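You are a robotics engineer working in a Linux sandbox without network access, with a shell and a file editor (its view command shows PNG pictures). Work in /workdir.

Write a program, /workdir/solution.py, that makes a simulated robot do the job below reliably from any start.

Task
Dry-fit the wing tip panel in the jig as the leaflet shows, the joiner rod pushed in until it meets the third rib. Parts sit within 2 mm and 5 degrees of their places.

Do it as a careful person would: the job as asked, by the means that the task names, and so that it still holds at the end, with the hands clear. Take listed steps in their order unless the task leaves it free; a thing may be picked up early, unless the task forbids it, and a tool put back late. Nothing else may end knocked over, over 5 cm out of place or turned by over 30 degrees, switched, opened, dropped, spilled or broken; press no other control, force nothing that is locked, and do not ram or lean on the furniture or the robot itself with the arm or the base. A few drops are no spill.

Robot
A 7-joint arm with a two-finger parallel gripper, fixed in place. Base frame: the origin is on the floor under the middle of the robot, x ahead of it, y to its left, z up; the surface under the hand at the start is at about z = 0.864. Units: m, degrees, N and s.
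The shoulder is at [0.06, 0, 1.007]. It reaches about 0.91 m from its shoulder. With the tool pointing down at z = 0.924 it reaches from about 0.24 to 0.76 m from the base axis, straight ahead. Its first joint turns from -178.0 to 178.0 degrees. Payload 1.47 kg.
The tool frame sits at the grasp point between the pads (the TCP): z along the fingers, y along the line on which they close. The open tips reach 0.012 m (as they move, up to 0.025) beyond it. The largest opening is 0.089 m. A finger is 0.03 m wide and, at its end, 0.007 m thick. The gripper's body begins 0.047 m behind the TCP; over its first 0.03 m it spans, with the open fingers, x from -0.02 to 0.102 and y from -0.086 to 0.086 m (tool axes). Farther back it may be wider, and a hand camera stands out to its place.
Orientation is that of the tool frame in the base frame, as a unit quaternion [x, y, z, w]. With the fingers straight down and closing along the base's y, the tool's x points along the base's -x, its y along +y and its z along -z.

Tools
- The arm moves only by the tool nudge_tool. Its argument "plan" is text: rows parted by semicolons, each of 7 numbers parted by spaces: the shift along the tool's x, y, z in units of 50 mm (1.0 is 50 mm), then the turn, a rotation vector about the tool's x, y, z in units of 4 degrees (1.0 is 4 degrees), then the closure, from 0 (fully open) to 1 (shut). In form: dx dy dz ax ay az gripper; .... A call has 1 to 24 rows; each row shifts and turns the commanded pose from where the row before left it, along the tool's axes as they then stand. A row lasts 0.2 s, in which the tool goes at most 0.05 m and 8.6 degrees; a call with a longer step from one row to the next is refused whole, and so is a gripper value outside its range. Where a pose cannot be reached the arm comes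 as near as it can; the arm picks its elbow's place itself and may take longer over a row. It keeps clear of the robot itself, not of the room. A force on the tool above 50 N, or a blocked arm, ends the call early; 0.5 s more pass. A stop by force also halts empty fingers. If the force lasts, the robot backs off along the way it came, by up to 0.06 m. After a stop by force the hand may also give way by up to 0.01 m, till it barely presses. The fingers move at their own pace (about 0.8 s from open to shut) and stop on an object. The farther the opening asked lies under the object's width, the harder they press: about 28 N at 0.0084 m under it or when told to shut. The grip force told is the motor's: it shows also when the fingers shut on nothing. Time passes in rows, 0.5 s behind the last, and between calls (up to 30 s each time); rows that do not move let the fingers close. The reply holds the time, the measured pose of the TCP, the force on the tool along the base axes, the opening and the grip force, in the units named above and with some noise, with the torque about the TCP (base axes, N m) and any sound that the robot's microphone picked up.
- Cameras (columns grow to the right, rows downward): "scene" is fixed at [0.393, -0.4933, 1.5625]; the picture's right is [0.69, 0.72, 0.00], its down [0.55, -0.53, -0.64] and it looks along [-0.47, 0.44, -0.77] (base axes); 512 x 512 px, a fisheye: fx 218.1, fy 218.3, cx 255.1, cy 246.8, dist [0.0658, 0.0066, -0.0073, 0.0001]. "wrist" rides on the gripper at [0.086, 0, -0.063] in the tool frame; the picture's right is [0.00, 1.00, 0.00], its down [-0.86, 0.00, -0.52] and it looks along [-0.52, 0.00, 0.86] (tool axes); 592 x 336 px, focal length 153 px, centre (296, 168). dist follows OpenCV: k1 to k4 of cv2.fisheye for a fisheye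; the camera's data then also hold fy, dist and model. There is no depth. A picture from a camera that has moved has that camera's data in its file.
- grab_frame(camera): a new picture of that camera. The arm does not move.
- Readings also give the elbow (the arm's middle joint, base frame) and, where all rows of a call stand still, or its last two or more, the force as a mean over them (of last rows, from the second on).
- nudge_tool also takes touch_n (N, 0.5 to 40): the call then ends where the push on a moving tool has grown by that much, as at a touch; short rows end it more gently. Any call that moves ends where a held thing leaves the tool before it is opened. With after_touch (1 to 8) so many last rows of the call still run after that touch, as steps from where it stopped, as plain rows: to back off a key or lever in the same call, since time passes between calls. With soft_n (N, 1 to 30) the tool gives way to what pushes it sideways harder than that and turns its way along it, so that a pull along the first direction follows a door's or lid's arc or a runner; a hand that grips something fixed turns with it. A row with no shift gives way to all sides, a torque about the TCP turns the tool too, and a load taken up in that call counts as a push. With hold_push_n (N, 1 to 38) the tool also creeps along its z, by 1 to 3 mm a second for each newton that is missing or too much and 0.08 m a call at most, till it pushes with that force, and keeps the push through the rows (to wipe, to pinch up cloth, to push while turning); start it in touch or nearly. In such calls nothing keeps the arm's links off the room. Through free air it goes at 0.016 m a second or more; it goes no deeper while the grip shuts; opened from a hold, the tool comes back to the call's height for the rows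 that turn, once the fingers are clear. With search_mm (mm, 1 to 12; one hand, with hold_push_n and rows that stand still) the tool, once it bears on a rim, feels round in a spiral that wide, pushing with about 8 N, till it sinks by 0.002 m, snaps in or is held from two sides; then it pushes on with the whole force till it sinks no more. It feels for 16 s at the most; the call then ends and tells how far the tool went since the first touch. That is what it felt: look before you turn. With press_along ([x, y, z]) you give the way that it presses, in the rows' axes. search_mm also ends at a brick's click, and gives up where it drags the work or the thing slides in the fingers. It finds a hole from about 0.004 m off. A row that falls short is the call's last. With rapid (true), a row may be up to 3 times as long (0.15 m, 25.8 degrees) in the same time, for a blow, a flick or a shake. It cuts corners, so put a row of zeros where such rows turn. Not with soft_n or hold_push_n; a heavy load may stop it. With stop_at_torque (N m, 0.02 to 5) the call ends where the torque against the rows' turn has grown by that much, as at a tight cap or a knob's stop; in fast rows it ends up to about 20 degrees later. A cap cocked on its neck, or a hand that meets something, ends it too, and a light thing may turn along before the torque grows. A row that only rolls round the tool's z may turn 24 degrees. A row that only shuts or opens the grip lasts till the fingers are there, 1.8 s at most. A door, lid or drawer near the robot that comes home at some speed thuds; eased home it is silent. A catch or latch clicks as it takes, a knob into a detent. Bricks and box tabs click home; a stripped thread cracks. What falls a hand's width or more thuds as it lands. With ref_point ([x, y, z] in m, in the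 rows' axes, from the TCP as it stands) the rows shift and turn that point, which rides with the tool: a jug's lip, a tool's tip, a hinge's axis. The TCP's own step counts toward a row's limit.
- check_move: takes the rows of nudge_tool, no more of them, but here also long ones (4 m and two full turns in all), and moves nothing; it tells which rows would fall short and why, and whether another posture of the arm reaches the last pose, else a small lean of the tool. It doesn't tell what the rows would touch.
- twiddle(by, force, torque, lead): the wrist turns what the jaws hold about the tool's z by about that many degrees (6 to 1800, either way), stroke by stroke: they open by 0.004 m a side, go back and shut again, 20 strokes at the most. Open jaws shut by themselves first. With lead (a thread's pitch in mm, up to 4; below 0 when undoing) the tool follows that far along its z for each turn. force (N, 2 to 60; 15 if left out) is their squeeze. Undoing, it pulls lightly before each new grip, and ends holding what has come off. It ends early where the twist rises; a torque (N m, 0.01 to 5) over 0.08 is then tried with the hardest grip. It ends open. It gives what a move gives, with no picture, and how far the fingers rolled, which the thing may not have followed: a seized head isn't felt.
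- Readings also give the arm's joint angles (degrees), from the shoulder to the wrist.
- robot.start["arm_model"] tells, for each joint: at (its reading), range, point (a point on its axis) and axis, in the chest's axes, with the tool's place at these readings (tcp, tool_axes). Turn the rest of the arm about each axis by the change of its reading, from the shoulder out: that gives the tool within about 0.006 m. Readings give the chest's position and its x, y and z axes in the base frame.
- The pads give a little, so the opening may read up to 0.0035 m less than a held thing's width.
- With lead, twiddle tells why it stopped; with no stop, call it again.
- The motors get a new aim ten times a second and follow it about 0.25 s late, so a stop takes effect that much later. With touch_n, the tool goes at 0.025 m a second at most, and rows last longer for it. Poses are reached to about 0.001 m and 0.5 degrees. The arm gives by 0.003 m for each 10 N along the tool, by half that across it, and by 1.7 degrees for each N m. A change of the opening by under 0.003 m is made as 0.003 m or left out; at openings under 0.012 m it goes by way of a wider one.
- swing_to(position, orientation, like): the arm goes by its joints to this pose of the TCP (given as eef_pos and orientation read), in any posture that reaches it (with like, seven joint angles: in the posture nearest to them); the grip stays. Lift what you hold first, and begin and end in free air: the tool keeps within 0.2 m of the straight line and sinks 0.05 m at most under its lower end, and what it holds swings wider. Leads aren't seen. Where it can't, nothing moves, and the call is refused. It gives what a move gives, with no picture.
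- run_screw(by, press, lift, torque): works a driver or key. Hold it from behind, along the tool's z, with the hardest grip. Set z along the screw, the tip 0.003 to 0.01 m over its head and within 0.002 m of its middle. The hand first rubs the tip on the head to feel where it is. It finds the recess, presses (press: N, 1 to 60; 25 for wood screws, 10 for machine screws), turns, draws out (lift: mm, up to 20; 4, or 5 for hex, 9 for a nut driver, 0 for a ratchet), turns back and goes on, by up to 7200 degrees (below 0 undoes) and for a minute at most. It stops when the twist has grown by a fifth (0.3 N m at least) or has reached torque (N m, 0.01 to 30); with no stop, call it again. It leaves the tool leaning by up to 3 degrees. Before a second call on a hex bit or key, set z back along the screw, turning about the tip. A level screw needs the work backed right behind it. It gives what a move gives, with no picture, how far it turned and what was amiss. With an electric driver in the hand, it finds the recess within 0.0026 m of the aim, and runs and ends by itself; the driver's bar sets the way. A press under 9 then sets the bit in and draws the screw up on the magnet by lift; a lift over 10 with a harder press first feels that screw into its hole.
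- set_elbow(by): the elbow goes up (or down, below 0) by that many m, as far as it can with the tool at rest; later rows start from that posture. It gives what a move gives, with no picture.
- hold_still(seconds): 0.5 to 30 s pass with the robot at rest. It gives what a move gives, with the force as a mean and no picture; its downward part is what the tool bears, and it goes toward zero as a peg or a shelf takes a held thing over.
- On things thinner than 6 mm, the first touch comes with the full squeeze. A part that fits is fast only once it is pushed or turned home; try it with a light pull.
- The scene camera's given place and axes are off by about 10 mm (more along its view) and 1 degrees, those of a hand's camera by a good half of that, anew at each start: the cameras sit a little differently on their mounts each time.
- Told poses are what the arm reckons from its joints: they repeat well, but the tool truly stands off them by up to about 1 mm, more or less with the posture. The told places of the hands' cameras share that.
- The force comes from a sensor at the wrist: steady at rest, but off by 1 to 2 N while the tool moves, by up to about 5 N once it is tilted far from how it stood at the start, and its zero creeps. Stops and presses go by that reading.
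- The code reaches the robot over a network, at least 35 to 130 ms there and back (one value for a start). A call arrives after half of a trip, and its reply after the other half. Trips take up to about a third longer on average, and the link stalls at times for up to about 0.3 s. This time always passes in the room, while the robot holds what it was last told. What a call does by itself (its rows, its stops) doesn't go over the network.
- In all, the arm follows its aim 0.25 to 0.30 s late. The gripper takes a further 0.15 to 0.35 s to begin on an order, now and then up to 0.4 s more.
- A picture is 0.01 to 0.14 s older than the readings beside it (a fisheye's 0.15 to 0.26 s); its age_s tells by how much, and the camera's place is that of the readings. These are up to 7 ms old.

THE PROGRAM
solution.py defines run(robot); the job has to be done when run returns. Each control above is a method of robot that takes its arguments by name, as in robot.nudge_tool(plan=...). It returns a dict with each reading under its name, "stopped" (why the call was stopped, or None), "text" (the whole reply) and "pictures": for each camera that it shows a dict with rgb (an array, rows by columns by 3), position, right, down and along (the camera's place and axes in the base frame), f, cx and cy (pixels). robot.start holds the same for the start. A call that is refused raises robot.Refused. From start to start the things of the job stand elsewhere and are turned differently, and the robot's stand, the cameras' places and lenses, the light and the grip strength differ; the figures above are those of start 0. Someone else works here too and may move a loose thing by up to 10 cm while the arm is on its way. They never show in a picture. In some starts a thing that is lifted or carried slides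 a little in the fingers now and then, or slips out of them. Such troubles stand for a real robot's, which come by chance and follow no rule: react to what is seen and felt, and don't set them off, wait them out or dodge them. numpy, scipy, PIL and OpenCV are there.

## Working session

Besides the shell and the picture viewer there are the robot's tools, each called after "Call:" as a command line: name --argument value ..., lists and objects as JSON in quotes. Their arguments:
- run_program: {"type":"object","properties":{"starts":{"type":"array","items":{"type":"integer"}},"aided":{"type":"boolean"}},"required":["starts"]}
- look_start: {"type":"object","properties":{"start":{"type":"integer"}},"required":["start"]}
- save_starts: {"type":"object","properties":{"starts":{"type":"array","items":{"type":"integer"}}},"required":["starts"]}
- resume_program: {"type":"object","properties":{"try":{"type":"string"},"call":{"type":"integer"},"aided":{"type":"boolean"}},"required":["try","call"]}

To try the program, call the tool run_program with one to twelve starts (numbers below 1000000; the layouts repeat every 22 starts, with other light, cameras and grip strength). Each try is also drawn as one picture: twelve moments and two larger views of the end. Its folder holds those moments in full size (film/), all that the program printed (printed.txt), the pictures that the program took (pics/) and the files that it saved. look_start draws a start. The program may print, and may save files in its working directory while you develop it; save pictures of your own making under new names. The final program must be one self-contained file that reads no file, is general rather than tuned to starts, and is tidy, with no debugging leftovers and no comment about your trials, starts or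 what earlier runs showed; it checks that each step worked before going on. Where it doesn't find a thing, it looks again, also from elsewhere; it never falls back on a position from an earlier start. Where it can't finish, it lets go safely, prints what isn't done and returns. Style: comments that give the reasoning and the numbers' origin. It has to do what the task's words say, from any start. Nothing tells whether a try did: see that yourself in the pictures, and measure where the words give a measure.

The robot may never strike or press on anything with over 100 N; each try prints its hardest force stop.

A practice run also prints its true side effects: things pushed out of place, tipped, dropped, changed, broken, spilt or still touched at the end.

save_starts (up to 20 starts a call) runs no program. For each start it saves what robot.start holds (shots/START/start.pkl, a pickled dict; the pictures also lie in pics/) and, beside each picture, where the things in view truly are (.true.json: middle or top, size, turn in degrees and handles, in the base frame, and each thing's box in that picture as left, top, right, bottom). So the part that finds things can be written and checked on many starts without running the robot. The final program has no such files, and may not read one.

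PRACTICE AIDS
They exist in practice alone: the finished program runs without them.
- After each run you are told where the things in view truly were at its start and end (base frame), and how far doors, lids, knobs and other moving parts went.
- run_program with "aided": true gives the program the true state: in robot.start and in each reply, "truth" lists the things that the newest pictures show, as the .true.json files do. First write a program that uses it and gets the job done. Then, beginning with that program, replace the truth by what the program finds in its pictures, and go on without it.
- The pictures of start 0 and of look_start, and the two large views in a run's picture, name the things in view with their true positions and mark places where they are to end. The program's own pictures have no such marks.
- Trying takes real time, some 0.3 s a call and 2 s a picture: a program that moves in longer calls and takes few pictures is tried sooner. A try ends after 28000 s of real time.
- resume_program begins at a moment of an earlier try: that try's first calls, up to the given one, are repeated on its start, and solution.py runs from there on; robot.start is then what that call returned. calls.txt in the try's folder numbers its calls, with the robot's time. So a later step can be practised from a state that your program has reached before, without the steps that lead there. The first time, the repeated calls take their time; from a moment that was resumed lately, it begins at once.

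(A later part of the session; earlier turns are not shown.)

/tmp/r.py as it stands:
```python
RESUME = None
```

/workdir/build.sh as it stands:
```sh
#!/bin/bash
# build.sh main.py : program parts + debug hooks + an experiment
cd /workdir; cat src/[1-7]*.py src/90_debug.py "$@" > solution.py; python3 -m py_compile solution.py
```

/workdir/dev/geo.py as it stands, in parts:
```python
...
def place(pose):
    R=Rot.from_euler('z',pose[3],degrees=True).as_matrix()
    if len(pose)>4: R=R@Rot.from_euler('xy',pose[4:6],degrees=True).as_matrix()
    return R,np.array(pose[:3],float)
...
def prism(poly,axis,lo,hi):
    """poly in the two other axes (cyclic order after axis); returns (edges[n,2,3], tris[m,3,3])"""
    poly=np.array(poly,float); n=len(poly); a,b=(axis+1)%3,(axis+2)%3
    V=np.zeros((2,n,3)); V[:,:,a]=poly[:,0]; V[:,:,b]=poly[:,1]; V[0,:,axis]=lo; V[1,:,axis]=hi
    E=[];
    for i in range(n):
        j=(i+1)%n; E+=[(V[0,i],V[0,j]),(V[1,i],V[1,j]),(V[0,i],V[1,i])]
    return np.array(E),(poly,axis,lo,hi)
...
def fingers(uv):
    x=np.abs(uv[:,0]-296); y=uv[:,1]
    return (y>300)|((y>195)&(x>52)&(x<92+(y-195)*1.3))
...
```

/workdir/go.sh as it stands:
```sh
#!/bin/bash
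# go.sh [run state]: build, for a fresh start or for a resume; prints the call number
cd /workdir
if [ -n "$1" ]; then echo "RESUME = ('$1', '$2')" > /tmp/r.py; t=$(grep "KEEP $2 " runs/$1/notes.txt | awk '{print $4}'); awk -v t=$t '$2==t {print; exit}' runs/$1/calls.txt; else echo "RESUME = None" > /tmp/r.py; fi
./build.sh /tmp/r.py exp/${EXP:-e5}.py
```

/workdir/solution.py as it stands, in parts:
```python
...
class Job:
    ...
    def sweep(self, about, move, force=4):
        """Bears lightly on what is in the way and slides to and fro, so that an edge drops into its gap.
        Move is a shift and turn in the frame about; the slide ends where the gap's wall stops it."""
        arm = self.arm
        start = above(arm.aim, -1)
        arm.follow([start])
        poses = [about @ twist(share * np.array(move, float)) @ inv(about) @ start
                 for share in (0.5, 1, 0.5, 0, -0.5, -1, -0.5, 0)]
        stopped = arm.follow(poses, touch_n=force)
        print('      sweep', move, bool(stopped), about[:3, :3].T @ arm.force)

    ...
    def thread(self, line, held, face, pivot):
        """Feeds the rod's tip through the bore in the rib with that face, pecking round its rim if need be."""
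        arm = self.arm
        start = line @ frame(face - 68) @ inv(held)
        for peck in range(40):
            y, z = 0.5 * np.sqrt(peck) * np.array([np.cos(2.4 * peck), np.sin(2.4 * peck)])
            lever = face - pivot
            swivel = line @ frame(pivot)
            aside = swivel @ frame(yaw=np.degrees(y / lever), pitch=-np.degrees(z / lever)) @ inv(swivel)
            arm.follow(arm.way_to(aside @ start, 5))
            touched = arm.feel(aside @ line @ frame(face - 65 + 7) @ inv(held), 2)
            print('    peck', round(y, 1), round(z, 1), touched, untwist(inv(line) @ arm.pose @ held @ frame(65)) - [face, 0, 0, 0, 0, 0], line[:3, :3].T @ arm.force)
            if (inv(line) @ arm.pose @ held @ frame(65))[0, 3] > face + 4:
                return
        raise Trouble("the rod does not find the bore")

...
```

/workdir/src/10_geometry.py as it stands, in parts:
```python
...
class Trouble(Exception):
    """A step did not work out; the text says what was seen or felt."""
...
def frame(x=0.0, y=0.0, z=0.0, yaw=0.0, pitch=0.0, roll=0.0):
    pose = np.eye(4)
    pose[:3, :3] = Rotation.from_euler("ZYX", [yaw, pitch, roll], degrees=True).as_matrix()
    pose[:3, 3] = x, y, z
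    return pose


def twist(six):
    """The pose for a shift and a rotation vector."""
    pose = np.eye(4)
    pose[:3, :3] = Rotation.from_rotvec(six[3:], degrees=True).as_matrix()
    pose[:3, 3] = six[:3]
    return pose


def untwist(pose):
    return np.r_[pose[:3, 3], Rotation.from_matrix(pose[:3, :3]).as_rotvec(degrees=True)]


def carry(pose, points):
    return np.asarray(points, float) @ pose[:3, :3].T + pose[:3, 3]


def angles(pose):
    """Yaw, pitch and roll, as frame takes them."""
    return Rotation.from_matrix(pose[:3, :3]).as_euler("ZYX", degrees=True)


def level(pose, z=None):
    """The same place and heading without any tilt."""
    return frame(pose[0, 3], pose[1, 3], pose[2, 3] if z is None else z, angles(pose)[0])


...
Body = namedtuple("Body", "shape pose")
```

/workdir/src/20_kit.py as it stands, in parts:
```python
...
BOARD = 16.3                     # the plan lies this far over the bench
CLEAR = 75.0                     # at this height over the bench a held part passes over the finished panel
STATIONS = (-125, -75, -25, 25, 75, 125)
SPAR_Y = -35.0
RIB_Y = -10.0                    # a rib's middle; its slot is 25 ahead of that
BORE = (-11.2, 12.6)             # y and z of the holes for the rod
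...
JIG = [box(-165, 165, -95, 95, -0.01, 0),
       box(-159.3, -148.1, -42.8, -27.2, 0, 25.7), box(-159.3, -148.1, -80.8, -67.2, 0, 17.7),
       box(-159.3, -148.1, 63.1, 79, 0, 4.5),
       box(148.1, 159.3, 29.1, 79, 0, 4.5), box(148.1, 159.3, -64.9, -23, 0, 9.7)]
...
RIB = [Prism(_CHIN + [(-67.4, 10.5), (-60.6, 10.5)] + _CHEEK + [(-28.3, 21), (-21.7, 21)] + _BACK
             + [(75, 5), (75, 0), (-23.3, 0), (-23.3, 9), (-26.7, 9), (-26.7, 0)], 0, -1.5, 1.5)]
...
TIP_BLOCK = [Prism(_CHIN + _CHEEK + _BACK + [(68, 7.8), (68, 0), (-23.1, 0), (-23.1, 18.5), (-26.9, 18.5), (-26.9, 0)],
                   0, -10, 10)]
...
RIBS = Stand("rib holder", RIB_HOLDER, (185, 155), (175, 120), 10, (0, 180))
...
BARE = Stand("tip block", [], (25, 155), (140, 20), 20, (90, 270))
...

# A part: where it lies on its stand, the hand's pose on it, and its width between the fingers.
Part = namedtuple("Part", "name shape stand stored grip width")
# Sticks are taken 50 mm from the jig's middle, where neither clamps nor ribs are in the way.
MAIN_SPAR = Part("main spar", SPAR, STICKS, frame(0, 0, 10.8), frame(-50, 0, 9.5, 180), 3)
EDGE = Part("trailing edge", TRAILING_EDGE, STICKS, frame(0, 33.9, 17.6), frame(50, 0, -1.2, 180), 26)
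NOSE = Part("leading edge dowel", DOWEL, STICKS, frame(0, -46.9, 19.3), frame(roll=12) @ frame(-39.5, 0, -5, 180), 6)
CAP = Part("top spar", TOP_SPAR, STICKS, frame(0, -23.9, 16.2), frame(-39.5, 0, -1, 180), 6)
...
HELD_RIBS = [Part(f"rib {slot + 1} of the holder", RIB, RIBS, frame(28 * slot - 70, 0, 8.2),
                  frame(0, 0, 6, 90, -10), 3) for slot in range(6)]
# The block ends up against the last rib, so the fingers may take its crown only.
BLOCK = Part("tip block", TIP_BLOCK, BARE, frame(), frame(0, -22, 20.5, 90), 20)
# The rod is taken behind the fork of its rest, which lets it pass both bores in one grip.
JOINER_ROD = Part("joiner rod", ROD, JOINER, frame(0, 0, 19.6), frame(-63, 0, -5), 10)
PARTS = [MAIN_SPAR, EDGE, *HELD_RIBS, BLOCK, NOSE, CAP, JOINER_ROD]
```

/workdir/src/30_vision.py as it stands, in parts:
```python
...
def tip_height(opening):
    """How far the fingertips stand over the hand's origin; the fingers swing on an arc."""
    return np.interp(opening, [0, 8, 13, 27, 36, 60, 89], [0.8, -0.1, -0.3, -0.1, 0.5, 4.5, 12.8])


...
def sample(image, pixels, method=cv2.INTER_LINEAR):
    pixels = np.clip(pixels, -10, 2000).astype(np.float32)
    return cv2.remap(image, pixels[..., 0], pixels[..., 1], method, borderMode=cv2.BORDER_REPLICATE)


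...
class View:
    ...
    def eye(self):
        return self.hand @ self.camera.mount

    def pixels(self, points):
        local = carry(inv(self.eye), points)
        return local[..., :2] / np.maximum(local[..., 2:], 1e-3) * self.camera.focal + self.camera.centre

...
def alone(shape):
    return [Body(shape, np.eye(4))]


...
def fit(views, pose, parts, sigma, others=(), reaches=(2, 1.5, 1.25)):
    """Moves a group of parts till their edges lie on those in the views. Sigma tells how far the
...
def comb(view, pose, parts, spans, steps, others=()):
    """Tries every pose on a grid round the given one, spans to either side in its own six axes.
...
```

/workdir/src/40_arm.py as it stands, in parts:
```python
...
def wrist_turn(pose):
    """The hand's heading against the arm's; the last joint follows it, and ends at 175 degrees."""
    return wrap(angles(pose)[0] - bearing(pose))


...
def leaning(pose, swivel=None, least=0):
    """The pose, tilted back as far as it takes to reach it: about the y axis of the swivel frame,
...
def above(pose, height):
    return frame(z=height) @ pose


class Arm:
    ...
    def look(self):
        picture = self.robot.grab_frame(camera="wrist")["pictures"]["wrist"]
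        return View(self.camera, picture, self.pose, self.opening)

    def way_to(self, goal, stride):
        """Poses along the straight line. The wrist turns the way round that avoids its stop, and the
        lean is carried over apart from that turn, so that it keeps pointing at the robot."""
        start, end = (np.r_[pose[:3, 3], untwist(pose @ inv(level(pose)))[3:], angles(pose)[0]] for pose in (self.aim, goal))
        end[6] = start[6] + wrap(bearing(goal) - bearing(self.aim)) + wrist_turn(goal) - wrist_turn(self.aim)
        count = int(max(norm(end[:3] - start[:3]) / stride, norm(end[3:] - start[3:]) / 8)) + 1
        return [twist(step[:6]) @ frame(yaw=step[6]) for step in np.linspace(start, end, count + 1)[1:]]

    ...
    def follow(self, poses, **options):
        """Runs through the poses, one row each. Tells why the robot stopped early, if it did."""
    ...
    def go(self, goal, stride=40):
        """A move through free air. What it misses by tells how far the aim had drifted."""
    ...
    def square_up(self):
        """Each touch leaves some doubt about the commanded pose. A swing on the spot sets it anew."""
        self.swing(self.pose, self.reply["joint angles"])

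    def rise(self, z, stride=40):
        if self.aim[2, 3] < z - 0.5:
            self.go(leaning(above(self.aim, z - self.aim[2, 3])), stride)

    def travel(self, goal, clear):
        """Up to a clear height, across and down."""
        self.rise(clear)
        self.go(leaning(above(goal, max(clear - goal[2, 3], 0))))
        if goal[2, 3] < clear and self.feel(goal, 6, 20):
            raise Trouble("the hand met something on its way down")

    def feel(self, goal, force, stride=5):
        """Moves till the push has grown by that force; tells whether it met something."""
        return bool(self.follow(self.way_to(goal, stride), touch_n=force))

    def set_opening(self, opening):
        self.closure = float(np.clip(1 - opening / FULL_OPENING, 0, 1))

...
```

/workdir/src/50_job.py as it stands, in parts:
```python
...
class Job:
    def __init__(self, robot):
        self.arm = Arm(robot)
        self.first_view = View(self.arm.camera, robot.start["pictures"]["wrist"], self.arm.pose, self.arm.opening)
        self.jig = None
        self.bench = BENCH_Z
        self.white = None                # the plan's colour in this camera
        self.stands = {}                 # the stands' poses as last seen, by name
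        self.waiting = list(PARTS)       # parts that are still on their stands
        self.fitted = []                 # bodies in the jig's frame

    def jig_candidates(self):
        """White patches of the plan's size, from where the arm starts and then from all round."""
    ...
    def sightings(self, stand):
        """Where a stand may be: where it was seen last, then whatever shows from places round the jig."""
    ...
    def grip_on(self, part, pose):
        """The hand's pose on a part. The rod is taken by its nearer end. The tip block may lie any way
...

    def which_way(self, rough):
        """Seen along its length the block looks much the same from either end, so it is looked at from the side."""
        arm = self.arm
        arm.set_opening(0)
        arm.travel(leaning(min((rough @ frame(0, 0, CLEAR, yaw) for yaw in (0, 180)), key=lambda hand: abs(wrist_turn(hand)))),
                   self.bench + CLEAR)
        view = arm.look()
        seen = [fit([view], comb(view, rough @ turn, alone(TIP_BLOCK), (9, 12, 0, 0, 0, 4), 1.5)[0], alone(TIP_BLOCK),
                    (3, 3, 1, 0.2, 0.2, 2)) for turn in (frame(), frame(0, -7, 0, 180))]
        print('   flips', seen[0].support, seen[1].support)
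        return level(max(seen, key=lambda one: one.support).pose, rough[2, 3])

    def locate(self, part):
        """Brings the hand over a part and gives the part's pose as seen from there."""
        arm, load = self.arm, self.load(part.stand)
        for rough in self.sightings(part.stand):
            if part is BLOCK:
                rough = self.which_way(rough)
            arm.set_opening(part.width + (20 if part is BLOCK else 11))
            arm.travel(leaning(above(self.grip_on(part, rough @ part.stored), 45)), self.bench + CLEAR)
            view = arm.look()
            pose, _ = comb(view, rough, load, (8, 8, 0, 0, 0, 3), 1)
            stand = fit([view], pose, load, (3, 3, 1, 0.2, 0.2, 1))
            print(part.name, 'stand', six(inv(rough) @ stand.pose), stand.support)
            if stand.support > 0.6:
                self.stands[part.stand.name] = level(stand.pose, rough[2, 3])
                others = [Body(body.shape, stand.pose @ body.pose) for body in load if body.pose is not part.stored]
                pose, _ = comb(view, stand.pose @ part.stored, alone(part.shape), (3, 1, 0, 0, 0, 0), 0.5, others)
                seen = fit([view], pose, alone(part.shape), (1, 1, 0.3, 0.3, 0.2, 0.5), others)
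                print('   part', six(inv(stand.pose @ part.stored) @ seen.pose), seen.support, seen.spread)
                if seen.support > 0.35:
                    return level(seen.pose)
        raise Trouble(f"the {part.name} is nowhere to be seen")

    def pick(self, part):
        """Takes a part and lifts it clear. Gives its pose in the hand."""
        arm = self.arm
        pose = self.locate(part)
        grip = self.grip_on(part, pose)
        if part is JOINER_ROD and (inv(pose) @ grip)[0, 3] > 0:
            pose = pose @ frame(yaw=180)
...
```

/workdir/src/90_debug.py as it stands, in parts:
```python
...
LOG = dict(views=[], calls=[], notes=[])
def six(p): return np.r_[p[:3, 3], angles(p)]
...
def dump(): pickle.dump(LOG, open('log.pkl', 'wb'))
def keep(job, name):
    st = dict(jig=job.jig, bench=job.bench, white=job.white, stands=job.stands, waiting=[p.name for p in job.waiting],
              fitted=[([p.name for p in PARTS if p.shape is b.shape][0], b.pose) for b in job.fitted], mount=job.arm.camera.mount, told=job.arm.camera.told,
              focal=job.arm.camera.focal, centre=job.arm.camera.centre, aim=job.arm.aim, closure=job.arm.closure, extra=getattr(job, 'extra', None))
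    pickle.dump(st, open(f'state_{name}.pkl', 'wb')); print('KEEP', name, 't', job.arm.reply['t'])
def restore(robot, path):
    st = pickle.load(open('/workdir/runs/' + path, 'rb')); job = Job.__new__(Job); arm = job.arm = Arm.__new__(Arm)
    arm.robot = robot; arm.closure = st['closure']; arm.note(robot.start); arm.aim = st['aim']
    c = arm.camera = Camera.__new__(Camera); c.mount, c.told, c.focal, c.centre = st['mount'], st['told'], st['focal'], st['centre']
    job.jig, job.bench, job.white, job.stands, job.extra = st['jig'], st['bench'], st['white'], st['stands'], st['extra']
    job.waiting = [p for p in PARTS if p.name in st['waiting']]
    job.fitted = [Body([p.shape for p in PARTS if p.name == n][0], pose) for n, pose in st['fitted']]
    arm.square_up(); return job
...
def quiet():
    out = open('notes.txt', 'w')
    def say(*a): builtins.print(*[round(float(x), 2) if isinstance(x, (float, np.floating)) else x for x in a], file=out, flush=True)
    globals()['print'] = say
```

```bash
cd /workdir; python3 - <<'E'
p='src/50_job.py'; s=open(p).read()
s=s[:s.index("    def which_way(self, rough):")]
s=s.replace('''        self.fitted = []                 # bodies in the jig's frame
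''','''        self.fitted = []                 # bodies in the jig's frame
        self.source = None               # the hand's pose where it took what it holds
''')
s+='''    def which_way(self, rough):
        """Seen along its length the block looks much the same from either end, so it is looked at from the side."""
        arm = self.arm
        arm.set_opening(0)
        sides = (rough @ frame(0, 0, CLEAR, yaw) for yaw in (0, 180))
        arm.travel(leaning(min(sides, key=lambda hand: abs(wrist_turn(hand)))), self.bench + CLEAR)
        view, block = arm.look(), alone(TIP_BLOCK)
        ways = (comb(view, rough @ turn, block, (9, 12, 0, 0, 0, 4), 1.5)[0] for turn in (frame(), frame(0, -7, 0, 180)))
        return max((fit([view], way, block, (3, 3, 1, 0.2, 0.2, 2)) for way in ways), key=lambda seen: seen.support)

    def locate(self, part):
        """Brings the hand over a part. Gives the view from there, and the stand's and the part's pose in it."""
        arm, load = self.arm, self.load(part.stand)
        for rough in self.sightings(part.stand):
            if part is BLOCK:
                seen = self.which_way(rough)
                print('   flips', seen.support)
                if seen.support < 0.7:
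                    continue
                rough = level(seen.pose, rough[2, 3])
            arm.set_opening(part.width + part.play)
            arm.travel(leaning(above(self.grip_on(part, rough @ part.stored), 45)), self.bench + CLEAR)
            view = arm.look()
            pose, _ = comb(view, rough, load, (8, 8, 0, 0, 0, 3), 1)
            stand = fit([view], pose, load, (3, 3, 1, 0.2, 0.2, 1))
            print(part.name, 'stand', six(inv(rough) @ stand.pose), stand.support)
            if stand.support > 0.6:
                self.stands[part.stand.name] = level(stand.pose, rough[2, 3])
                others = [Body(body.shape, stand.pose @ body.pose) for body in load if body.pose is not part.stored]
                pose, _ = comb(view, stand.pose @ part.stored, alone(part.shape), (3, 1, 0, 0, 0, 0), 0.5, others)
                seen = fit([view], pose, alone(part.shape), (1, 1, 0.3, 0.3, 0.2, 0.5), others)
                print('   part', six(inv(stand.pose @ part.stored) @ seen.pose), seen.support)
                if seen.support > 0.35:
                    return view, stand.pose, level(seen.pose)
        raise Trouble(f"the {part.name} is nowhere to be seen")

    def sort_ribs(self):
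        """The ribs in the order of their stations: the two bored ones, which are dark, come first."""
        view, holder, _ = self.locate(HELD_RIBS[1])
        # Green over red on a rib's back is 0.7 for the dark plywood and 0.8 for balsa, in light or shade.
        back = np.linspace([0, 30, 19], [0, 60, 10.2], 20)
        colours = [np.median(sample(view.image, view.pixels(carry(holder @ rib.stored, back))[None])[0], axis=0) / self.white
                   for rib in HELD_RIBS]
        order = np.argsort([green / red for red, green, _ in colours])
        return [HELD_RIBS[slot] for slot in (*sorted(order[:2]), *sorted(order[2:]))]

    # ------------------------------------------------------------ taking and letting go

    def holds(self, part):
        """The pads give by up to 0.6 mm on these parts, and the ribs differ by as much."""
        return self.arm.closure == 1 and abs(self.arm.opening - part.width) < 1.5

    def take(self, part, pose):
        """Takes a part that lies at that pose and lifts it clear. Gives its pose in the hand, or None for a miss."""
        arm = self.arm
        grip = self.grip_on(part, pose)
        if part is JOINER_ROD and (inv(pose) @ grip)[0, 3] > 0:
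            pose = pose @ frame(yaw=180)
        arm.set_opening(part.width + part.play)
        arm.travel(leaning(above(grip, 28)), self.bench + CLEAR)
        if not arm.feel(grip, 3):
            arm.grip(0)
        print('   grip', arm.opening, arm.force, six(inv(grip) @ arm.pose), 'on part', six(inv(pose) @ grip))
        if not self.holds(part):
            self.release(part)
            return None
        # The jaws centre the part and square it; its place along and between them stays as it lay.
        hold = inv(pose) @ arm.pose
        square = frame(yaw=90 * round(angles(hold)[0] / 90))
        hold = inv(square) @ hold
        self.source = arm.aim
        arm.go(leaning(above(arm.aim, 25)), 8)
        arm.rise(self.bench + CLEAR)
        return inv(square @ frame(hold[0, 3], 0, hold[2, 3], pitch=angles(hold)[1]))

    def pick(self, part):
        """Fetches a part from its stand. If the fingers miss it, it has been moved, and is looked for again."""
        for _ in range(4):
            held = self.take(part, self.locate(part)[2])
            if held is not None:
                self.waiting = [other for other in self.waiting if other is not part]
                return held
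        raise Trouble(f"the fingers did not get hold of the {part.name}")

    def release(self, part):
        self.arm.grip(part.width + part.play)
        self.withdraw()

    def withdraw(self):
        arm = self.arm
        arm.follow(arm.way_to(above(arm.aim, 25), 10))
        arm.square_up()
        arm.rise(self.bench + CLEAR)
'''
s=s.replace("    def travel(self","XX") if False else s
open(p,'w').write(s)

p='src/40_arm.py'; s=open(p).read()
old=s[s.index("    def travel(self"):s.index("    def feel(self")]
new='''    def travel(self, goal, clear):
        """Up to a clear height, across and down; the way up is saved if the hand is over the goal already."""
        if norm((goal - self.aim)[:2, 3]) > 12 or norm(untwist(inv(goal) @ self.aim)[3:]) > 5:
            self.rise(clear)
        self.go(leaning(above(goal, max(min(clear, self.aim[2, 3]) - goal[2, 3], 0))))
        if self.aim[2, 3] > goal[2, 3] + 0.5 and self.feel(goal, 6, 20):
            raise Trouble("the hand met something on its way down")

'''
s=s.replace(old,new); open(p,'w').write(s)

p='src/20_kit.py'; s=open(p).read()
s=s.replace('''# A part: where it lies on its stand, the hand's pose on it, and its width between the fingers.
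Part = namedtuple("Part", "name shape stand stored grip width")''','''# A part: where it lies on its stand, the hand's pose on it, its width between the fingers, and how much
# wider they open for it.
Part = namedtuple("Part", "name shape stand stored grip width play", defaults=[11])''').replace("frame(0, -22, 20.5, 90), 20)","frame(0, -22, 20.5, 90), 20, 16)")
open(p,'w').write(s)
E
cat > src/60_fit.py <<'E'

    # ------------------------------------------------------------ setting parts into the jig

    def jig_in(self, view, loose):
        """The jig as one view has it. The arm's small errors change with its posture, so whatever is
        measured against the jig is taken from the same picture."""
        built = [Body(body.shape, self.jig @ body.pose) for body in self.fitted]
        return fit([view], self.jig, alone(JIG), (1, 1, 0.5, 0.1, 0.1, 0.3), [loose, *built]).pose

    def present(self, part, held, place, height):
        """Holds a part over its place and looks from there. Gives the view, the jig and the part in the hand."""
        arm = self.arm
        arm.travel(leaning(above(self.jig @ place, height) @ inv(held)), self.bench + CLEAR)
        view = arm.look()
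        seen = fit([view], view.hand, [Body(part.shape, held)], (1, 0.4, 0.4, 0.3, 0.4, 0.3))
        jig = self.jig_in(view, Body(part.shape, seen.pose @ held))
        print('   in hand', untwist(inv(view.hand) @ seen.pose), seen.support, arm.opening, 'jig', untwist(inv(self.jig) @ jig))
        return view, level(jig, self.jig[2, 3]), inv(view.hand) @ seen.pose @ held

    def offset(self, goal, held):
        return untwist(inv(goal) @ self.arm.pose @ held)

    def sweep(self, about, move):
        """Bears lightly on what is in the way and slides to and fro, so that an edge drops into its gap.
        Move is a shift and turn in the frame about; the slide ends where the gap's wall stops it."""
        arm = self.arm
        start = above(arm.aim, -1)
        arm.follow([start])
        stopped = arm.follow([about @ twist(share * move) @ inv(about) @ start
                              for share in (0.5, 1, 0.5, 0, -0.5, -1, -0.5, 0)], touch_n=4)
        print('      sweep', move, bool(stopped), about[:3, :3].T @ arm.force)

    def seat(self, goal, held, moves, within, probe=(0, 0, 0), tilt=frame()):
        """Lowers a held part to its goal. Where it stops short, it is swept by one of the moves after the other.
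        Tells whether the probe point got within that height of its place."""
        arm = self.arm
        for move in (*moves, None):
            touched = arm.feel(goal @ level(inv(goal) @ arm.aim @ held, -2) @ tilt @ inv(held), 2, 3)
            height = carry(inv(goal) @ arm.pose @ held, probe)[2] - probe[2]
            print('    down', touched, round(height, 1), self.offset(goal, held), goal[:3, :3].T @ arm.force, goal[:3, :3].T @ arm.torque)
            if height < within:
                return True
            if move is None:
                print('    GAVE UP')
                return False
            self.sweep(goal, move)

    def rub(self, point, moves):
        """Bears on a part's top at that point of the jig with the shut fingertips and rubs it to and fro, so that
        it slides off whatever it rides on. The hand leans, so only the rear edge of the tips bears."""
        arm, spot = self.arm, self.jig @ frame(*point)
        hand = leaning(spot @ frame(0, 7, -tip_height(0), 180), spot @ frame(yaw=90), least=12)
        arm.set_opening(0)
        arm.travel(leaning(above(hand, 14)), self.bench + CLEAR)
        print('   rub', point)
        self.seat(spot, inv(hand) @ spot, moves, -np.inf)
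        self.withdraw()

    def put_spar(self, part, place, held):
        arm = self.arm
        _, jig, held = self.present(part, held, place, 30)
        goal = jig @ place
        # The root post is taller than the stop at the tip, so the spar can be run up to it first.
        arm.go(goal @ frame(3, 0, 30) @ inv(held))
        arm.feel(goal @ frame(3, 0, 17) @ inv(held), 2)
        arm.feel(goal @ frame(-4, 0, 17) @ inv(held), 1.5)
        print('    post', self.offset(goal, held))
        arm.follow([goal @ frame(self.offset(goal, held)[0] + 0.6, 0, 17) @ inv(held)])
        return self.seat(goal, held, [2 * ALONG, 2 * ACROSS, 3 * ALONG, 3 * ACROSS], 3)

    def put_edge(self, part, place, held):
        arm = self.arm
        # Front edge first: tilted like that it comes down behind the front guides with its tail still high.
        tilt = frame(0, -11.5, 2.2, roll=7) @ frame(0, 13)
        _, jig, held = self.present(part, held, place @ tilt, 12)
        goal = jig @ place @ level(tilt)
        arm.go(above(jig @ place @ tilt, 10) @ inv(held))
        self.seat(goal, held, [2.5 * ALONG] * 2, 1, tilt=frame(roll=7))
        arm.feel(jig @ frame(0, -5) @ inv(jig) @ arm.aim, 4)
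        print('    guides', self.offset(goal, held), goal[:3, :3].T @ arm.force, goal[:3, :3].T @ arm.torque)
        return True

    def put_rib(self, part, place, held):
        arm, station = self.arm, place[0, 3]
        view, jig, held = self.present(part, held, place, 26)
        # Spar and trailing edge have some play, so the rib is aimed at slot and notch as they lie.
        others = [Body(part.shape, view.hand @ held), Body(JIG, jig)] + [Body(b.shape, jig @ b.pose) for b in self.fitted[2:]]
        spar, edge = (fit([view], jig @ body.pose, alone(body.shape), (0.6, 0.3, 0.2, 0.2, 0.05, 0.15), others)
                      for body in self.fitted[:2])
        slot, notch = carry(inv(jig) @ spar.pose, [station, 0, 0]), carry(inv(jig) @ edge.pose, [station, -10, 0])
        print('   slot', slot - [station, SPAR_Y, 0], spar.support, 'notch', notch - [station, 62.3, 0], edge.support)
        goal = jig @ frame(*slot[:2], 0, -np.degrees(np.arctan2(*(notch - slot)[:2])))
        held = held @ frame(0, SPAR_Y - RIB_Y)
        # The tail is kept up till the slot is on the spar: dragged to and fro it would tip the trailing edge over.
        raised = frame(roll=2.5)
        arm.go(above(goal, 24) @ raised @ inv(held))
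        if not self.seat(goal, held, [2 * ACROSS, 2 * ALONG, 3 * ACROSS, 3 * ALONG], 5.5, tilt=raised):
            return False
        self.seat(goal, held, [1.5 * ROUND, 2.5 * ROUND], 5, probe=(0, 97, 0))
        return True

    def put_block(self, part, place, held):
        arm = self.arm
        _, jig, held = self.present(part, held, frame(2) @ place, 34)
        goal = jig @ place @ frame(0, SPAR_Y - RIB_Y)
        held = held @ frame(0, SPAR_Y - RIB_Y)
        # It passes the last rib's crown at a distance, and closes up to it over the spar.
        arm.go(goal @ frame(2, 0, 34) @ inv(held))
        arm.feel(goal @ frame(2, 0, 23) @ inv(held), 2)
        arm.feel(goal @ frame(0, 0, 21) @ inv(held), 2)
        # One finger comes down on that rib, which leaves the block to slide the rest of the way.
        rest = 27 - inv(held)[2, 3]
        engaged = self.seat(goal, held, [2 * ACROSS, 1.5 * ALONG, 3 * ACROSS, 1.5 * ROUND, 2.5 * ALONG], rest + 1.2)
        arm.follow([above(arm.aim, 1)])
        return engaged

    def put_stick(self, part, place, held):
        _, jig, held = self.present(part, held, place, 22)
        goal = jig @ place
        self.arm.go(above(goal, 14) @ inv(held))
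        return self.seat(goal, held, [2 * ACROSS, 2.5 * ALONG, ROUND, 3 * ACROSS], 2)

    def inspect(self, part, place):
        """Looks at a part that was set into the jig. Gives its pose there, and how far that is off its place."""
        arm, shape = self.arm, alone(part.shape)
        # Ribs and block lie crosswise and show their height only from the side, which is free toward the tip.
        crosswise = part.shape in (RIB, TIP_BLOCK)
        x, y = place[:2, 3] + [70 * crosswise, 10]
        arm.travel(leaning(self.jig @ frame(x, min(y, -10), CLEAR - BOARD, 90)), self.bench + CLEAR)
        view = arm.look()
        jig = self.jig_in(view, Body(part.shape, self.jig @ place))
        others = [Body(JIG, jig)] + [Body(body.shape, jig @ body.pose) for body in self.fitted]
        sigma = (0.5, 0.7, 1.5, 1, 1.5, 0.4) if crosswise else (1, 0.7, 1.5, 4 if part is EDGE else 0.1, 0.6, 0.3)
        corners = np.vstack([prism.edges[:, 0] for prism in part.shape])

        def misfit(seen):
            return np.abs(carry(inv(jig) @ seen.pose, corners) - carry(place, corners)).max()

        seen = fit([view], jig @ place, shape, sigma, others)
        print('   inspect', untwist(inv(jig @ place) @ seen.pose), seen.support, misfit(seen))
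        if seen.support < 0.75 or misfit(seen) > 1.5 or True:
            spans, steps = ((1, 3, 7, 5, 0, 2), 1) if crosswise else ((3, 3, 6, 10 * (part is EDGE), 2, 0), (1.5, 1, 1.5, 5, 0.5, 1))
            other = fit([view], comb(view, above(jig @ place, 5), shape, spans, steps, others)[0], shape, sigma, others)
            print('    combed', untwist(inv(jig @ place) @ other.pose), other.support, misfit(other))
            if other.support > seen.support + 0.05:
                seen = other
        return inv(jig) @ seen.pose, misfit(seen) if seen.support > 0.45 else np.inf

    def install(self, part, place, put, rubs=()):
        """Fetches a part, puts it in and checks it. One that sits wrong is rubbed home, if it has
        points for that, or else taken up and put in again."""
        held = self.fetch_block() if part is BLOCK else self.pick(part)
        for attempt in range(6):
            if held is not None:
                # Let go too high a part may fall over, so it gets a second try in the same grip.
                if not put(part, place, held) and attempt % 2 == 0:
                    self.withdraw()
                    continue
                self.release(part)
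            pose, misfit = self.inspect(part, place)
            if misfit < 2.2:
                self.fitted.append(Body(part.shape, place))
                return
            held = None
            if rubs and misfit < 7:
                for point, moves in rubs:
                    self.rub(point, moves)
            else:
                held = self.take(part, self.jig @ level(pose))
        raise Trouble(f"the {part.name} does not go into its place")

    def fetch_block(self):
        """If the block could not be taken by its crown where it lay, it is taken afresh on the floor
        of the emptied rib holder, which is free and within easy reach."""
        arm, held = self.arm, self.pick(BLOCK)
        if norm(untwist(held @ BLOCK.grip)) < 4:
            return held
        rests = (self.stands[RIBS.name] @ frame(0, -6, 7.7, yaw) for yaw in (90, -90))
        rest = max(rests, key=lambda pose: (inv(self.jig) @ pose @ inv(held))[0, 0])
        arm.travel(above(rest, 20) @ inv(held), self.bench + CLEAR)
        arm.feel(above(rest, -8) @ inv(held), 2)
        print('    staged', self.offset(rest, held))
        self.release(BLOCK)
        self.stands[BARE.name] = rest
        self.waiting.append(BLOCK)
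        return self.pick(BLOCK)

    def thread(self, line, held, face, pivot):
        """Feeds the rod's tip through the bore in the rib with that face, pecking round its rim if need be."""
        arm = self.arm
        start = line @ frame(face - 68) @ inv(held)
        for peck in range(40):
            y, z = 0.5 * np.sqrt(peck) * np.array([np.cos(2.4 * peck), np.sin(2.4 * peck)])
            lever = face - pivot
            swivel = line @ frame(pivot)
            aside = swivel @ frame(yaw=np.degrees(y / lever), pitch=-np.degrees(z / lever)) @ inv(swivel)
            arm.follow(arm.way_to(aside @ start, 5))
            touched = arm.feel(aside @ line @ frame(face - 65 + 7) @ inv(held), 2)
            print('    peck', round(y, 1), round(z, 1), touched, untwist(inv(line) @ arm.pose @ held @ frame(65)) - [face, 0, 0, 0, 0, 0], line[:3, :3].T @ arm.force)
            if (inv(line) @ arm.pose @ held @ frame(65))[0, 3] > face + 4:
                return
        raise Trouble("the rod does not find the bore")

    def fit_rod(self):
        arm, part = self.arm, JOINER_ROD
        held = self.pick(part)
        # The rod is round, so the hand can lean about it to reach the far end of the jig.
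        first = self.jig @ frame(-202, *BORE)
        roll = angles(inv(first) @ leaning(above(first, 10) @ inv(held), above(first, 10) @ frame(yaw=90)) @ held)[2]
        print('   roll', roll)
        view, jig, held = self.present(part, held, frame(-202, *BORE, roll=roll), 5)
        line = jig @ frame(0, *BORE)
        held = held @ frame(roll=-roll)
        self.thread(line, held, -126.5, -255)
        arm.feel(arm.aim @ held @ frame(40) @ inv(held), 3)
        self.thread(line, held, -76.5, -125)
        arm.feel(arm.aim @ held @ frame(-180 - (inv(line) @ arm.pose)[0, 3]) @ inv(held), 3)
        print('    fed', six(inv(line) @ arm.pose @ held @ frame(65)))
        arm.grip(22)
        arm.go(line @ frame(-28) @ inv(line) @ arm.aim, 10)
        arm.grip(0)
        pusher = leaning(line @ frame(-208, 4, -6), line @ frame(-208, 0, 0, 90))
        arm.go(pusher)
        arm.feel(line @ frame(41) @ inv(line) @ pusher, 3)
        print('    pushed', six(inv(line) @ arm.pose @ frame(15.7)))
        arm.go(line @ frame(-12) @ inv(line) @ arm.aim, 10)
        self.withdraw()
        self.inspect(part, frame(-91.5, *BORE))
E
cat >> src/20_kit.py <<'E'

# Ways to move a part in search of its seat: along the jig, across it and round the upright.
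ALONG, ACROSS, ROUND = np.eye(6)[[0, 1, 5]]
E
cat > exp/e5.py <<'E'
def steps(job):
    def sort(): job.extra = [p.name for p in job.sort_ribs()]; print(job.extra)
    rib = lambda k: [p for p in PARTS if p.name == job.extra[k]][0]
    S = [('survey', job.survey), ('spar', lambda: job.install(MAIN_SPAR, frame(0, SPAR_Y), job.put_spar)),
         ('edge', lambda: job.install(EDGE, frame(0, 72.2), job.put_edge, [((x, 75, 3.7), [2.5 * ACROSS, 2.5 * ALONG]) for x in (-100, 100)])), ('sort', sort)]
    S += [(f'rib{k + 1}', lambda k=k, x=x: job.install(rib(k), frame(x, RIB_Y), job.put_rib)) for k, x in enumerate(STATIONS)]
    S += [('block', lambda: job.install(BLOCK, frame(137.3, RIB_Y), job.put_block, [((138, -33, 27), [2 * ALONG, 2 * ROUND, 2 * ACROSS])])),
          ('nose', lambda: job.install(NOSE, frame(-10.5, -74, 13.5), job.put_stick)), ('cap', lambda: job.install(CAP, frame(-10.5, -35, 21), job.put_stick)), ('rod', job.fit_rod)]
    return S
def run(robot):
    quiet()
    job = restore(robot, RESUME[0] + f'/state_{RESUME[1]}.pkl') if RESUME else Job(robot); arm = job.arm
    try:
        S = steps(job); names = [n for n, f in S]
        for name, f in S[names.index(RESUME[1]) + 1 if RESUME else 0:]:
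            f(); LOG['jig'] = job.jig; keep(job, name)
    except Exception as e: print(traceback.format_exc()); builtins.print(repr(e))
    dump()
E
grep -n "hand = leaning(spot" old/src_024/60_fit.py
```

```text
63:        hand = leaning(spot @ frame(7, 0, -tip_height(0), 90), spot, least=12)
```

```bash
cd /workdir; ./go.sh; cat > dev/grep.sh <<'E'
#!/bin/bash
# grep.sh run pattern
for d in $(ls -d /workdir/runs/$1_start* | sort -V); do echo "== ${d##*start}"; grep -E "$2" $d/notes.txt | cut -c1-${3:-140}; done
E
chmod +x dev/grep.sh
```

```text
(no output)
```

Call:
run_program --starts '[0,10,13,14]' --aided true

```text
start 0: the program ran to its end; ended at 520 s after 366 calls; force stops 0; side effects: none; picture: runs/025_start0/film.png
truly, at the start (base frame, m): slotted main spar middle [0.282, 0.33, 0.884], turned -48.0 degrees; notched trailing edge middle [0.307, 0.353, 0.886], turned -48.0 degrees; bored root rib middle [0.566, 0.118, 0.886], turned -72.0 degrees; bored root rib middle [0.54, 0.198, 0.886], turned -72.0 degrees; outer rib middle [0.532, 0.225, 0.886], turned -72.0 degrees; outer rib middle [0.549, 0.172, 0.886], turned -72.0 degrees; outer rib middle [0.558, 0.145, 0.886], turned -72.0 degrees; outer rib middle [0.575, 0.092, 0.886], turned -72.0 degrees; slotted tip block middle [0.028, 0.746, 0.877], turned 132.0 degrees; leading edge dowel middle [0.246, 0.299, 0.883], turned -48.0 degrees; square top spar middle [0.264, 0.314, 0.883], turned -48.0 degrees; carbon joiner rod middle [0.146, 0.624, 0.884], turned -19.0 degrees; rib holder middle [0.551, 0.158, 0.872], turned -72.0 degrees; stick rest middle [0.28, 0.329, 0.873], turned -48.0 degrees; wing panel leaflet middle [0.617, 0.576, 1.179], turned -45.0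 degrees; waxed paper carton middle [0.686, 0.432, 0.889], turned -51.0 degrees
truly, at the end (base frame, m): slotted main spar middle [0.385, 0.428, 0.889], turned -45.0 degrees; notched trailing edge middle [0.461, 0.504, 0.884], turned -45.0 degrees; bored root rib middle [0.35, 0.499, 0.893], turned -45.0 degrees; bored root rib middle [0.314, 0.534, 0.893], turned -45.0 degrees; outer rib middle [0.385, 0.463, 0.893], turned -45.0 degrees; outer rib middle [0.42, 0.428, 0.893], turned -45.0 degrees; outer rib middle [0.456, 0.393, 0.893], turned -45.0 degrees; outer rib middle [0.491, 0.358, 0.893], turned -45.0 degrees; slotted tip block middle [0.496, 0.347, 0.893], turned -45.0 degrees; leading edge dowel middle [0.246, 0.299, 0.883], turned -48.0 degrees; square top spar middle [0.264, 0.314, 0.883], turned -48.0 degrees; carbon joiner rod middle [0.146, 0.624, 0.884], turned -19.0 degrees; rib holder middle [0.551, 0.158, 0.872], turned -72.0 degrees; stick rest middle [0.28, 0.329, 0.873], turned -48.0 degrees; waxed paper carton middle [0.686, 0.432, 0.889], turned -51.0 degrees; upper right workbench drawer middle [0.354, 0.399, 0.72], slid to 0.0 (shut 0.0, open 0.3)
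truly, parts that move: upper right workbench drawer slides from 0 (shut) to 300 (open) mm: 0 at the start, 0 to 0 on the way, 0 at the end; lower right workbench drawer slides from 0 (shut) to 300 (open) mm: 0 at the start, 0 to 0 on the way, 0 at the end; upper left workbench drawer slides from 0 (shut) to 300 (open) mm: 0 at the start, 0 to 0 on the way, 0 at the end
Trouble('the tip block does not go into its place')

start 10: the program ran to its end; ended at 80 s after 52 calls; force stops 0; side effects: none; picture: runs/025_start10/film.png
truly, at the start (base frame, m): slotted main spar middle [0.19, 0.489, 0.884], turned -54.0 degrees; notched trailing edge middle [0.217, 0.508, 0.886], turned -54.0 degrees; bored root rib middle [0.541, 0.274, 0.886], turned -80.0 degrees; bored root rib middle [0.527, 0.356, 0.886], turned -80.0 degrees; outer rib middle [0.522, 0.384, 0.886], turned -80.0 degrees; outer rib middle [0.532, 0.329, 0.886], turned -80.0 degrees; outer rib middle [0.536, 0.301, 0.886], turned -80.0 degrees; outer rib middle [0.546, 0.246, 0.886], turned -80.0 degrees; slotted tip block middle [0.12, 0.768, 0.877], turned -101.0 degrees; leading edge dowel middle [0.151, 0.461, 0.883], turned -54.0 degrees; square top spar middle [0.17, 0.475, 0.883], turned -54.0 degrees; carbon joiner rod middle [-0.004, 0.654, 0.884], turned -58.0 degrees; stick rest middle [0.188, 0.487, 0.873], turned -54.0 degrees; joiner rest middle [-0.003, 0.654, 0.873], turned -58.0 degrees; wing panel leaflet middle [0.553, 0.714, 1.179], turned -44.0 degrees; rib holder middle [0.532, 0.315, 0.872], turned -80.0 degrees
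truly, at the end (base frame, m): slotted main spar middle [0.315, 0.569, 0.889], turned -45.0 degrees; notched trailing edge middle [0.218, 0.508, 0.886], turned -53.0 degrees; bored root rib middle [0.541, 0.274, 0.886], turned -80.0 degrees; bored root rib middle [0.527, 0.356, 0.886], turned -80.0 degrees; outer rib middle [0.522, 0.384, 0.886], turned -80.0 degrees; outer rib middle [0.532, 0.329, 0.886], turned -80.0 degrees; outer rib middle [0.536, 0.301, 0.886], turned -80.0 degrees; slotted tip block middle [0.12, 0.768, 0.877], turned -101.0 degrees; leading edge dowel middle [0.151, 0.461, 0.883], turned -54.0 degrees; square top spar middle [0.17, 0.475, 0.883], turned -54.0 degrees; carbon joiner rod middle [-0.004, 0.654, 0.884], turned -58.0 degrees; stick rest middle [0.188, 0.487, 0.873], turned -54.0 degrees; joiner rest middle [-0.003, 0.654, 0.873], turned -58.0 degrees; rib holder middle [0.532, 0.315, 0.872], turned -80.0 degrees; waxed paper carton middle [0.615, 0.573, 0.889], turned -51.0 degrees; wing panel leaflet middle [0.553, 0.714, 1.179], turned -44.0 degrees
Trouble('the arm did not get through (stopped in row 4: the held thing left the tool; the commanded pose is now the measured one)')

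start 13: the program ran to its end; ended at 532 s after 382 calls; force stops 0; side effects: none; picture: runs/025_start13/film.png
truly, at the start (base frame, m): slotted main spar middle [0.214, 0.398, 0.884], turned -39.0 degrees; notched trailing edge middle [0.236, 0.425, 0.886], turned -39.0 degrees; bored root rib middle [0.603, 0.257, 0.886], turned -57.0 degrees; bored root rib middle [0.557, 0.328, 0.886], turned -57.0 degrees; outer rib middle [0.541, 0.351, 0.886], turned -57.0 degrees; outer rib middle [0.572, 0.304, 0.886], turned -57.0 degrees; outer rib middle [0.588, 0.281, 0.886], turned -57.0 degrees; outer rib middle [0.618, 0.234, 0.886], turned -57.0 degrees; slotted tip block middle [0.096, 0.764, 0.877], turned 35.0 degrees; leading edge dowel middle [0.184, 0.362, 0.883], turned -39.0 degrees; square top spar middle [0.199, 0.38, 0.883], turned -39.0 degrees; carbon joiner rod middle [0.018, 0.622, 0.884], turned -54.0 degrees; stick rest middle [0.213, 0.397, 0.873], turned -39.0 degrees
truly, at the end (base frame, m): slotted main spar middle [0.315, 0.498, 0.889], turned -45.0 degrees; notched trailing edge middle [0.39, 0.574, 0.884], turned -45.0 degrees; bored root rib middle [0.279, 0.569, 0.893], turned -45.0 degrees; bored root rib middle [0.243, 0.604, 0.897], turned -44.0 degrees; outer rib middle [0.315, 0.533, 0.893], turned -45.0 degrees; outer rib middle [0.35, 0.498, 0.893], turned -45.0 degrees; outer rib middle [0.385, 0.463, 0.893], turned -45.0 degrees; outer rib middle [0.421, 0.428, 0.893], turned -45.0 degrees; slotted tip block middle [0.427, 0.416, 0.893], turned -45.0 degrees; leading edge dowel middle [0.279, 0.478, 0.893], turned -45.0 degrees; square top spar middle [0.307, 0.506, 0.905], turned -45.0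 degrees; carbon joiner rod middle [0.267, 0.579, 0.893], turned 135.0 degrees; stick rest middle [0.213, 0.397, 0.873], turned -40.0 degrees; joiner rest middle [0.019, 0.622, 0.873], turned -54.0 degrees; wing panel leaflet middle [0.556, 0.639, 1.179], turned -47.0 degrees; waxed paper carton middle [0.615, 0.502, 0.889], turned -51.0 degrees
truly, parts that move: upper right workbench drawer slides from 0 (shut) to 300 (open) mm: 0 at the start, 0 to 0 on the way, 0 at the end

start 14: the program ran to its end; ended at 593 s after 445 calls; force stops 0; side effects: none; picture: runs/025_start14/film.png
truly, at the start (base frame, m): slotted main spar middle [0.273, 0.423, 0.884], turned -45.0 degrees; notched trailing edge middle [0.297, 0.447, 0.886], turned -45.0 degrees; bored root rib middle [0.632, 0.251, 0.886], turned -16.0 degrees; bored root rib middle [0.552, 0.275, 0.886], turned -16.0 degrees; outer rib middle [0.525, 0.283, 0.886], turned -16.0 degrees; outer rib middle [0.579, 0.267, 0.886], turned -16.0 degrees; outer rib middle [0.606, 0.259, 0.886], turned -16.0 degrees; outer rib middle [0.659, 0.244, 0.886], turned -16.0 degrees; slotted tip block middle [0.156, 0.689, 0.877], turned -103.0 degrees; leading edge dowel middle [0.24, 0.389, 0.883], turned -45.0 degrees; square top spar middle [0.256, 0.406, 0.883], turned -45.0 degrees; carbon joiner rod middle [0.082, 0.632, 0.884], turned -60.0 degrees; rib holder middle [0.591, 0.261, 0.872], turned -16.0 degrees; stick rest middle [0.272, 0.421, 0.873], turned -45.0 degrees
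truly, at the end (base frame, m): slotted main spar middle [0.386, 0.498, 0.889], turned -45.0 degrees; notched trailing edge middle [0.461, 0.574, 0.884], turned -45.0 degrees; bored root rib middle [0.35, 0.568, 0.893], turned -45.0 degrees; bored root rib middle [0.316, 0.602, 0.897], turned -51.0 degrees; outer rib middle [0.386, 0.533, 0.893], turned -45.0 degrees; outer rib middle [0.421, 0.498, 0.893], turned -45.0 degrees; outer rib middle [0.456, 0.463, 0.893], turned -45.0 degrees; outer rib middle [0.492, 0.428, 0.893], turned -45.0 degrees; slotted tip block middle [0.498, 0.417, 0.893], turned -45.0 degrees; leading edge dowel middle [0.35, 0.478, 0.893], turned -45.0 degrees; square top spar middle [0.378, 0.505, 0.905], turned -45.0 degrees; carbon joiner rod middle [0.338, 0.579, 0.894], turned 136.0 degrees; stick rest middle [0.272, 0.421, 0.873], turned -45.0 degrees; joiner rest middle [0.083, 0.633, 0.873], turned -60.0 degrees; wing panel leaflet middle [0.614, 0.648, 1.179], turned -46.0 degrees; waxed paper carton middle [0.686, 0.502, 0.889], turned -51.0 degrees
```

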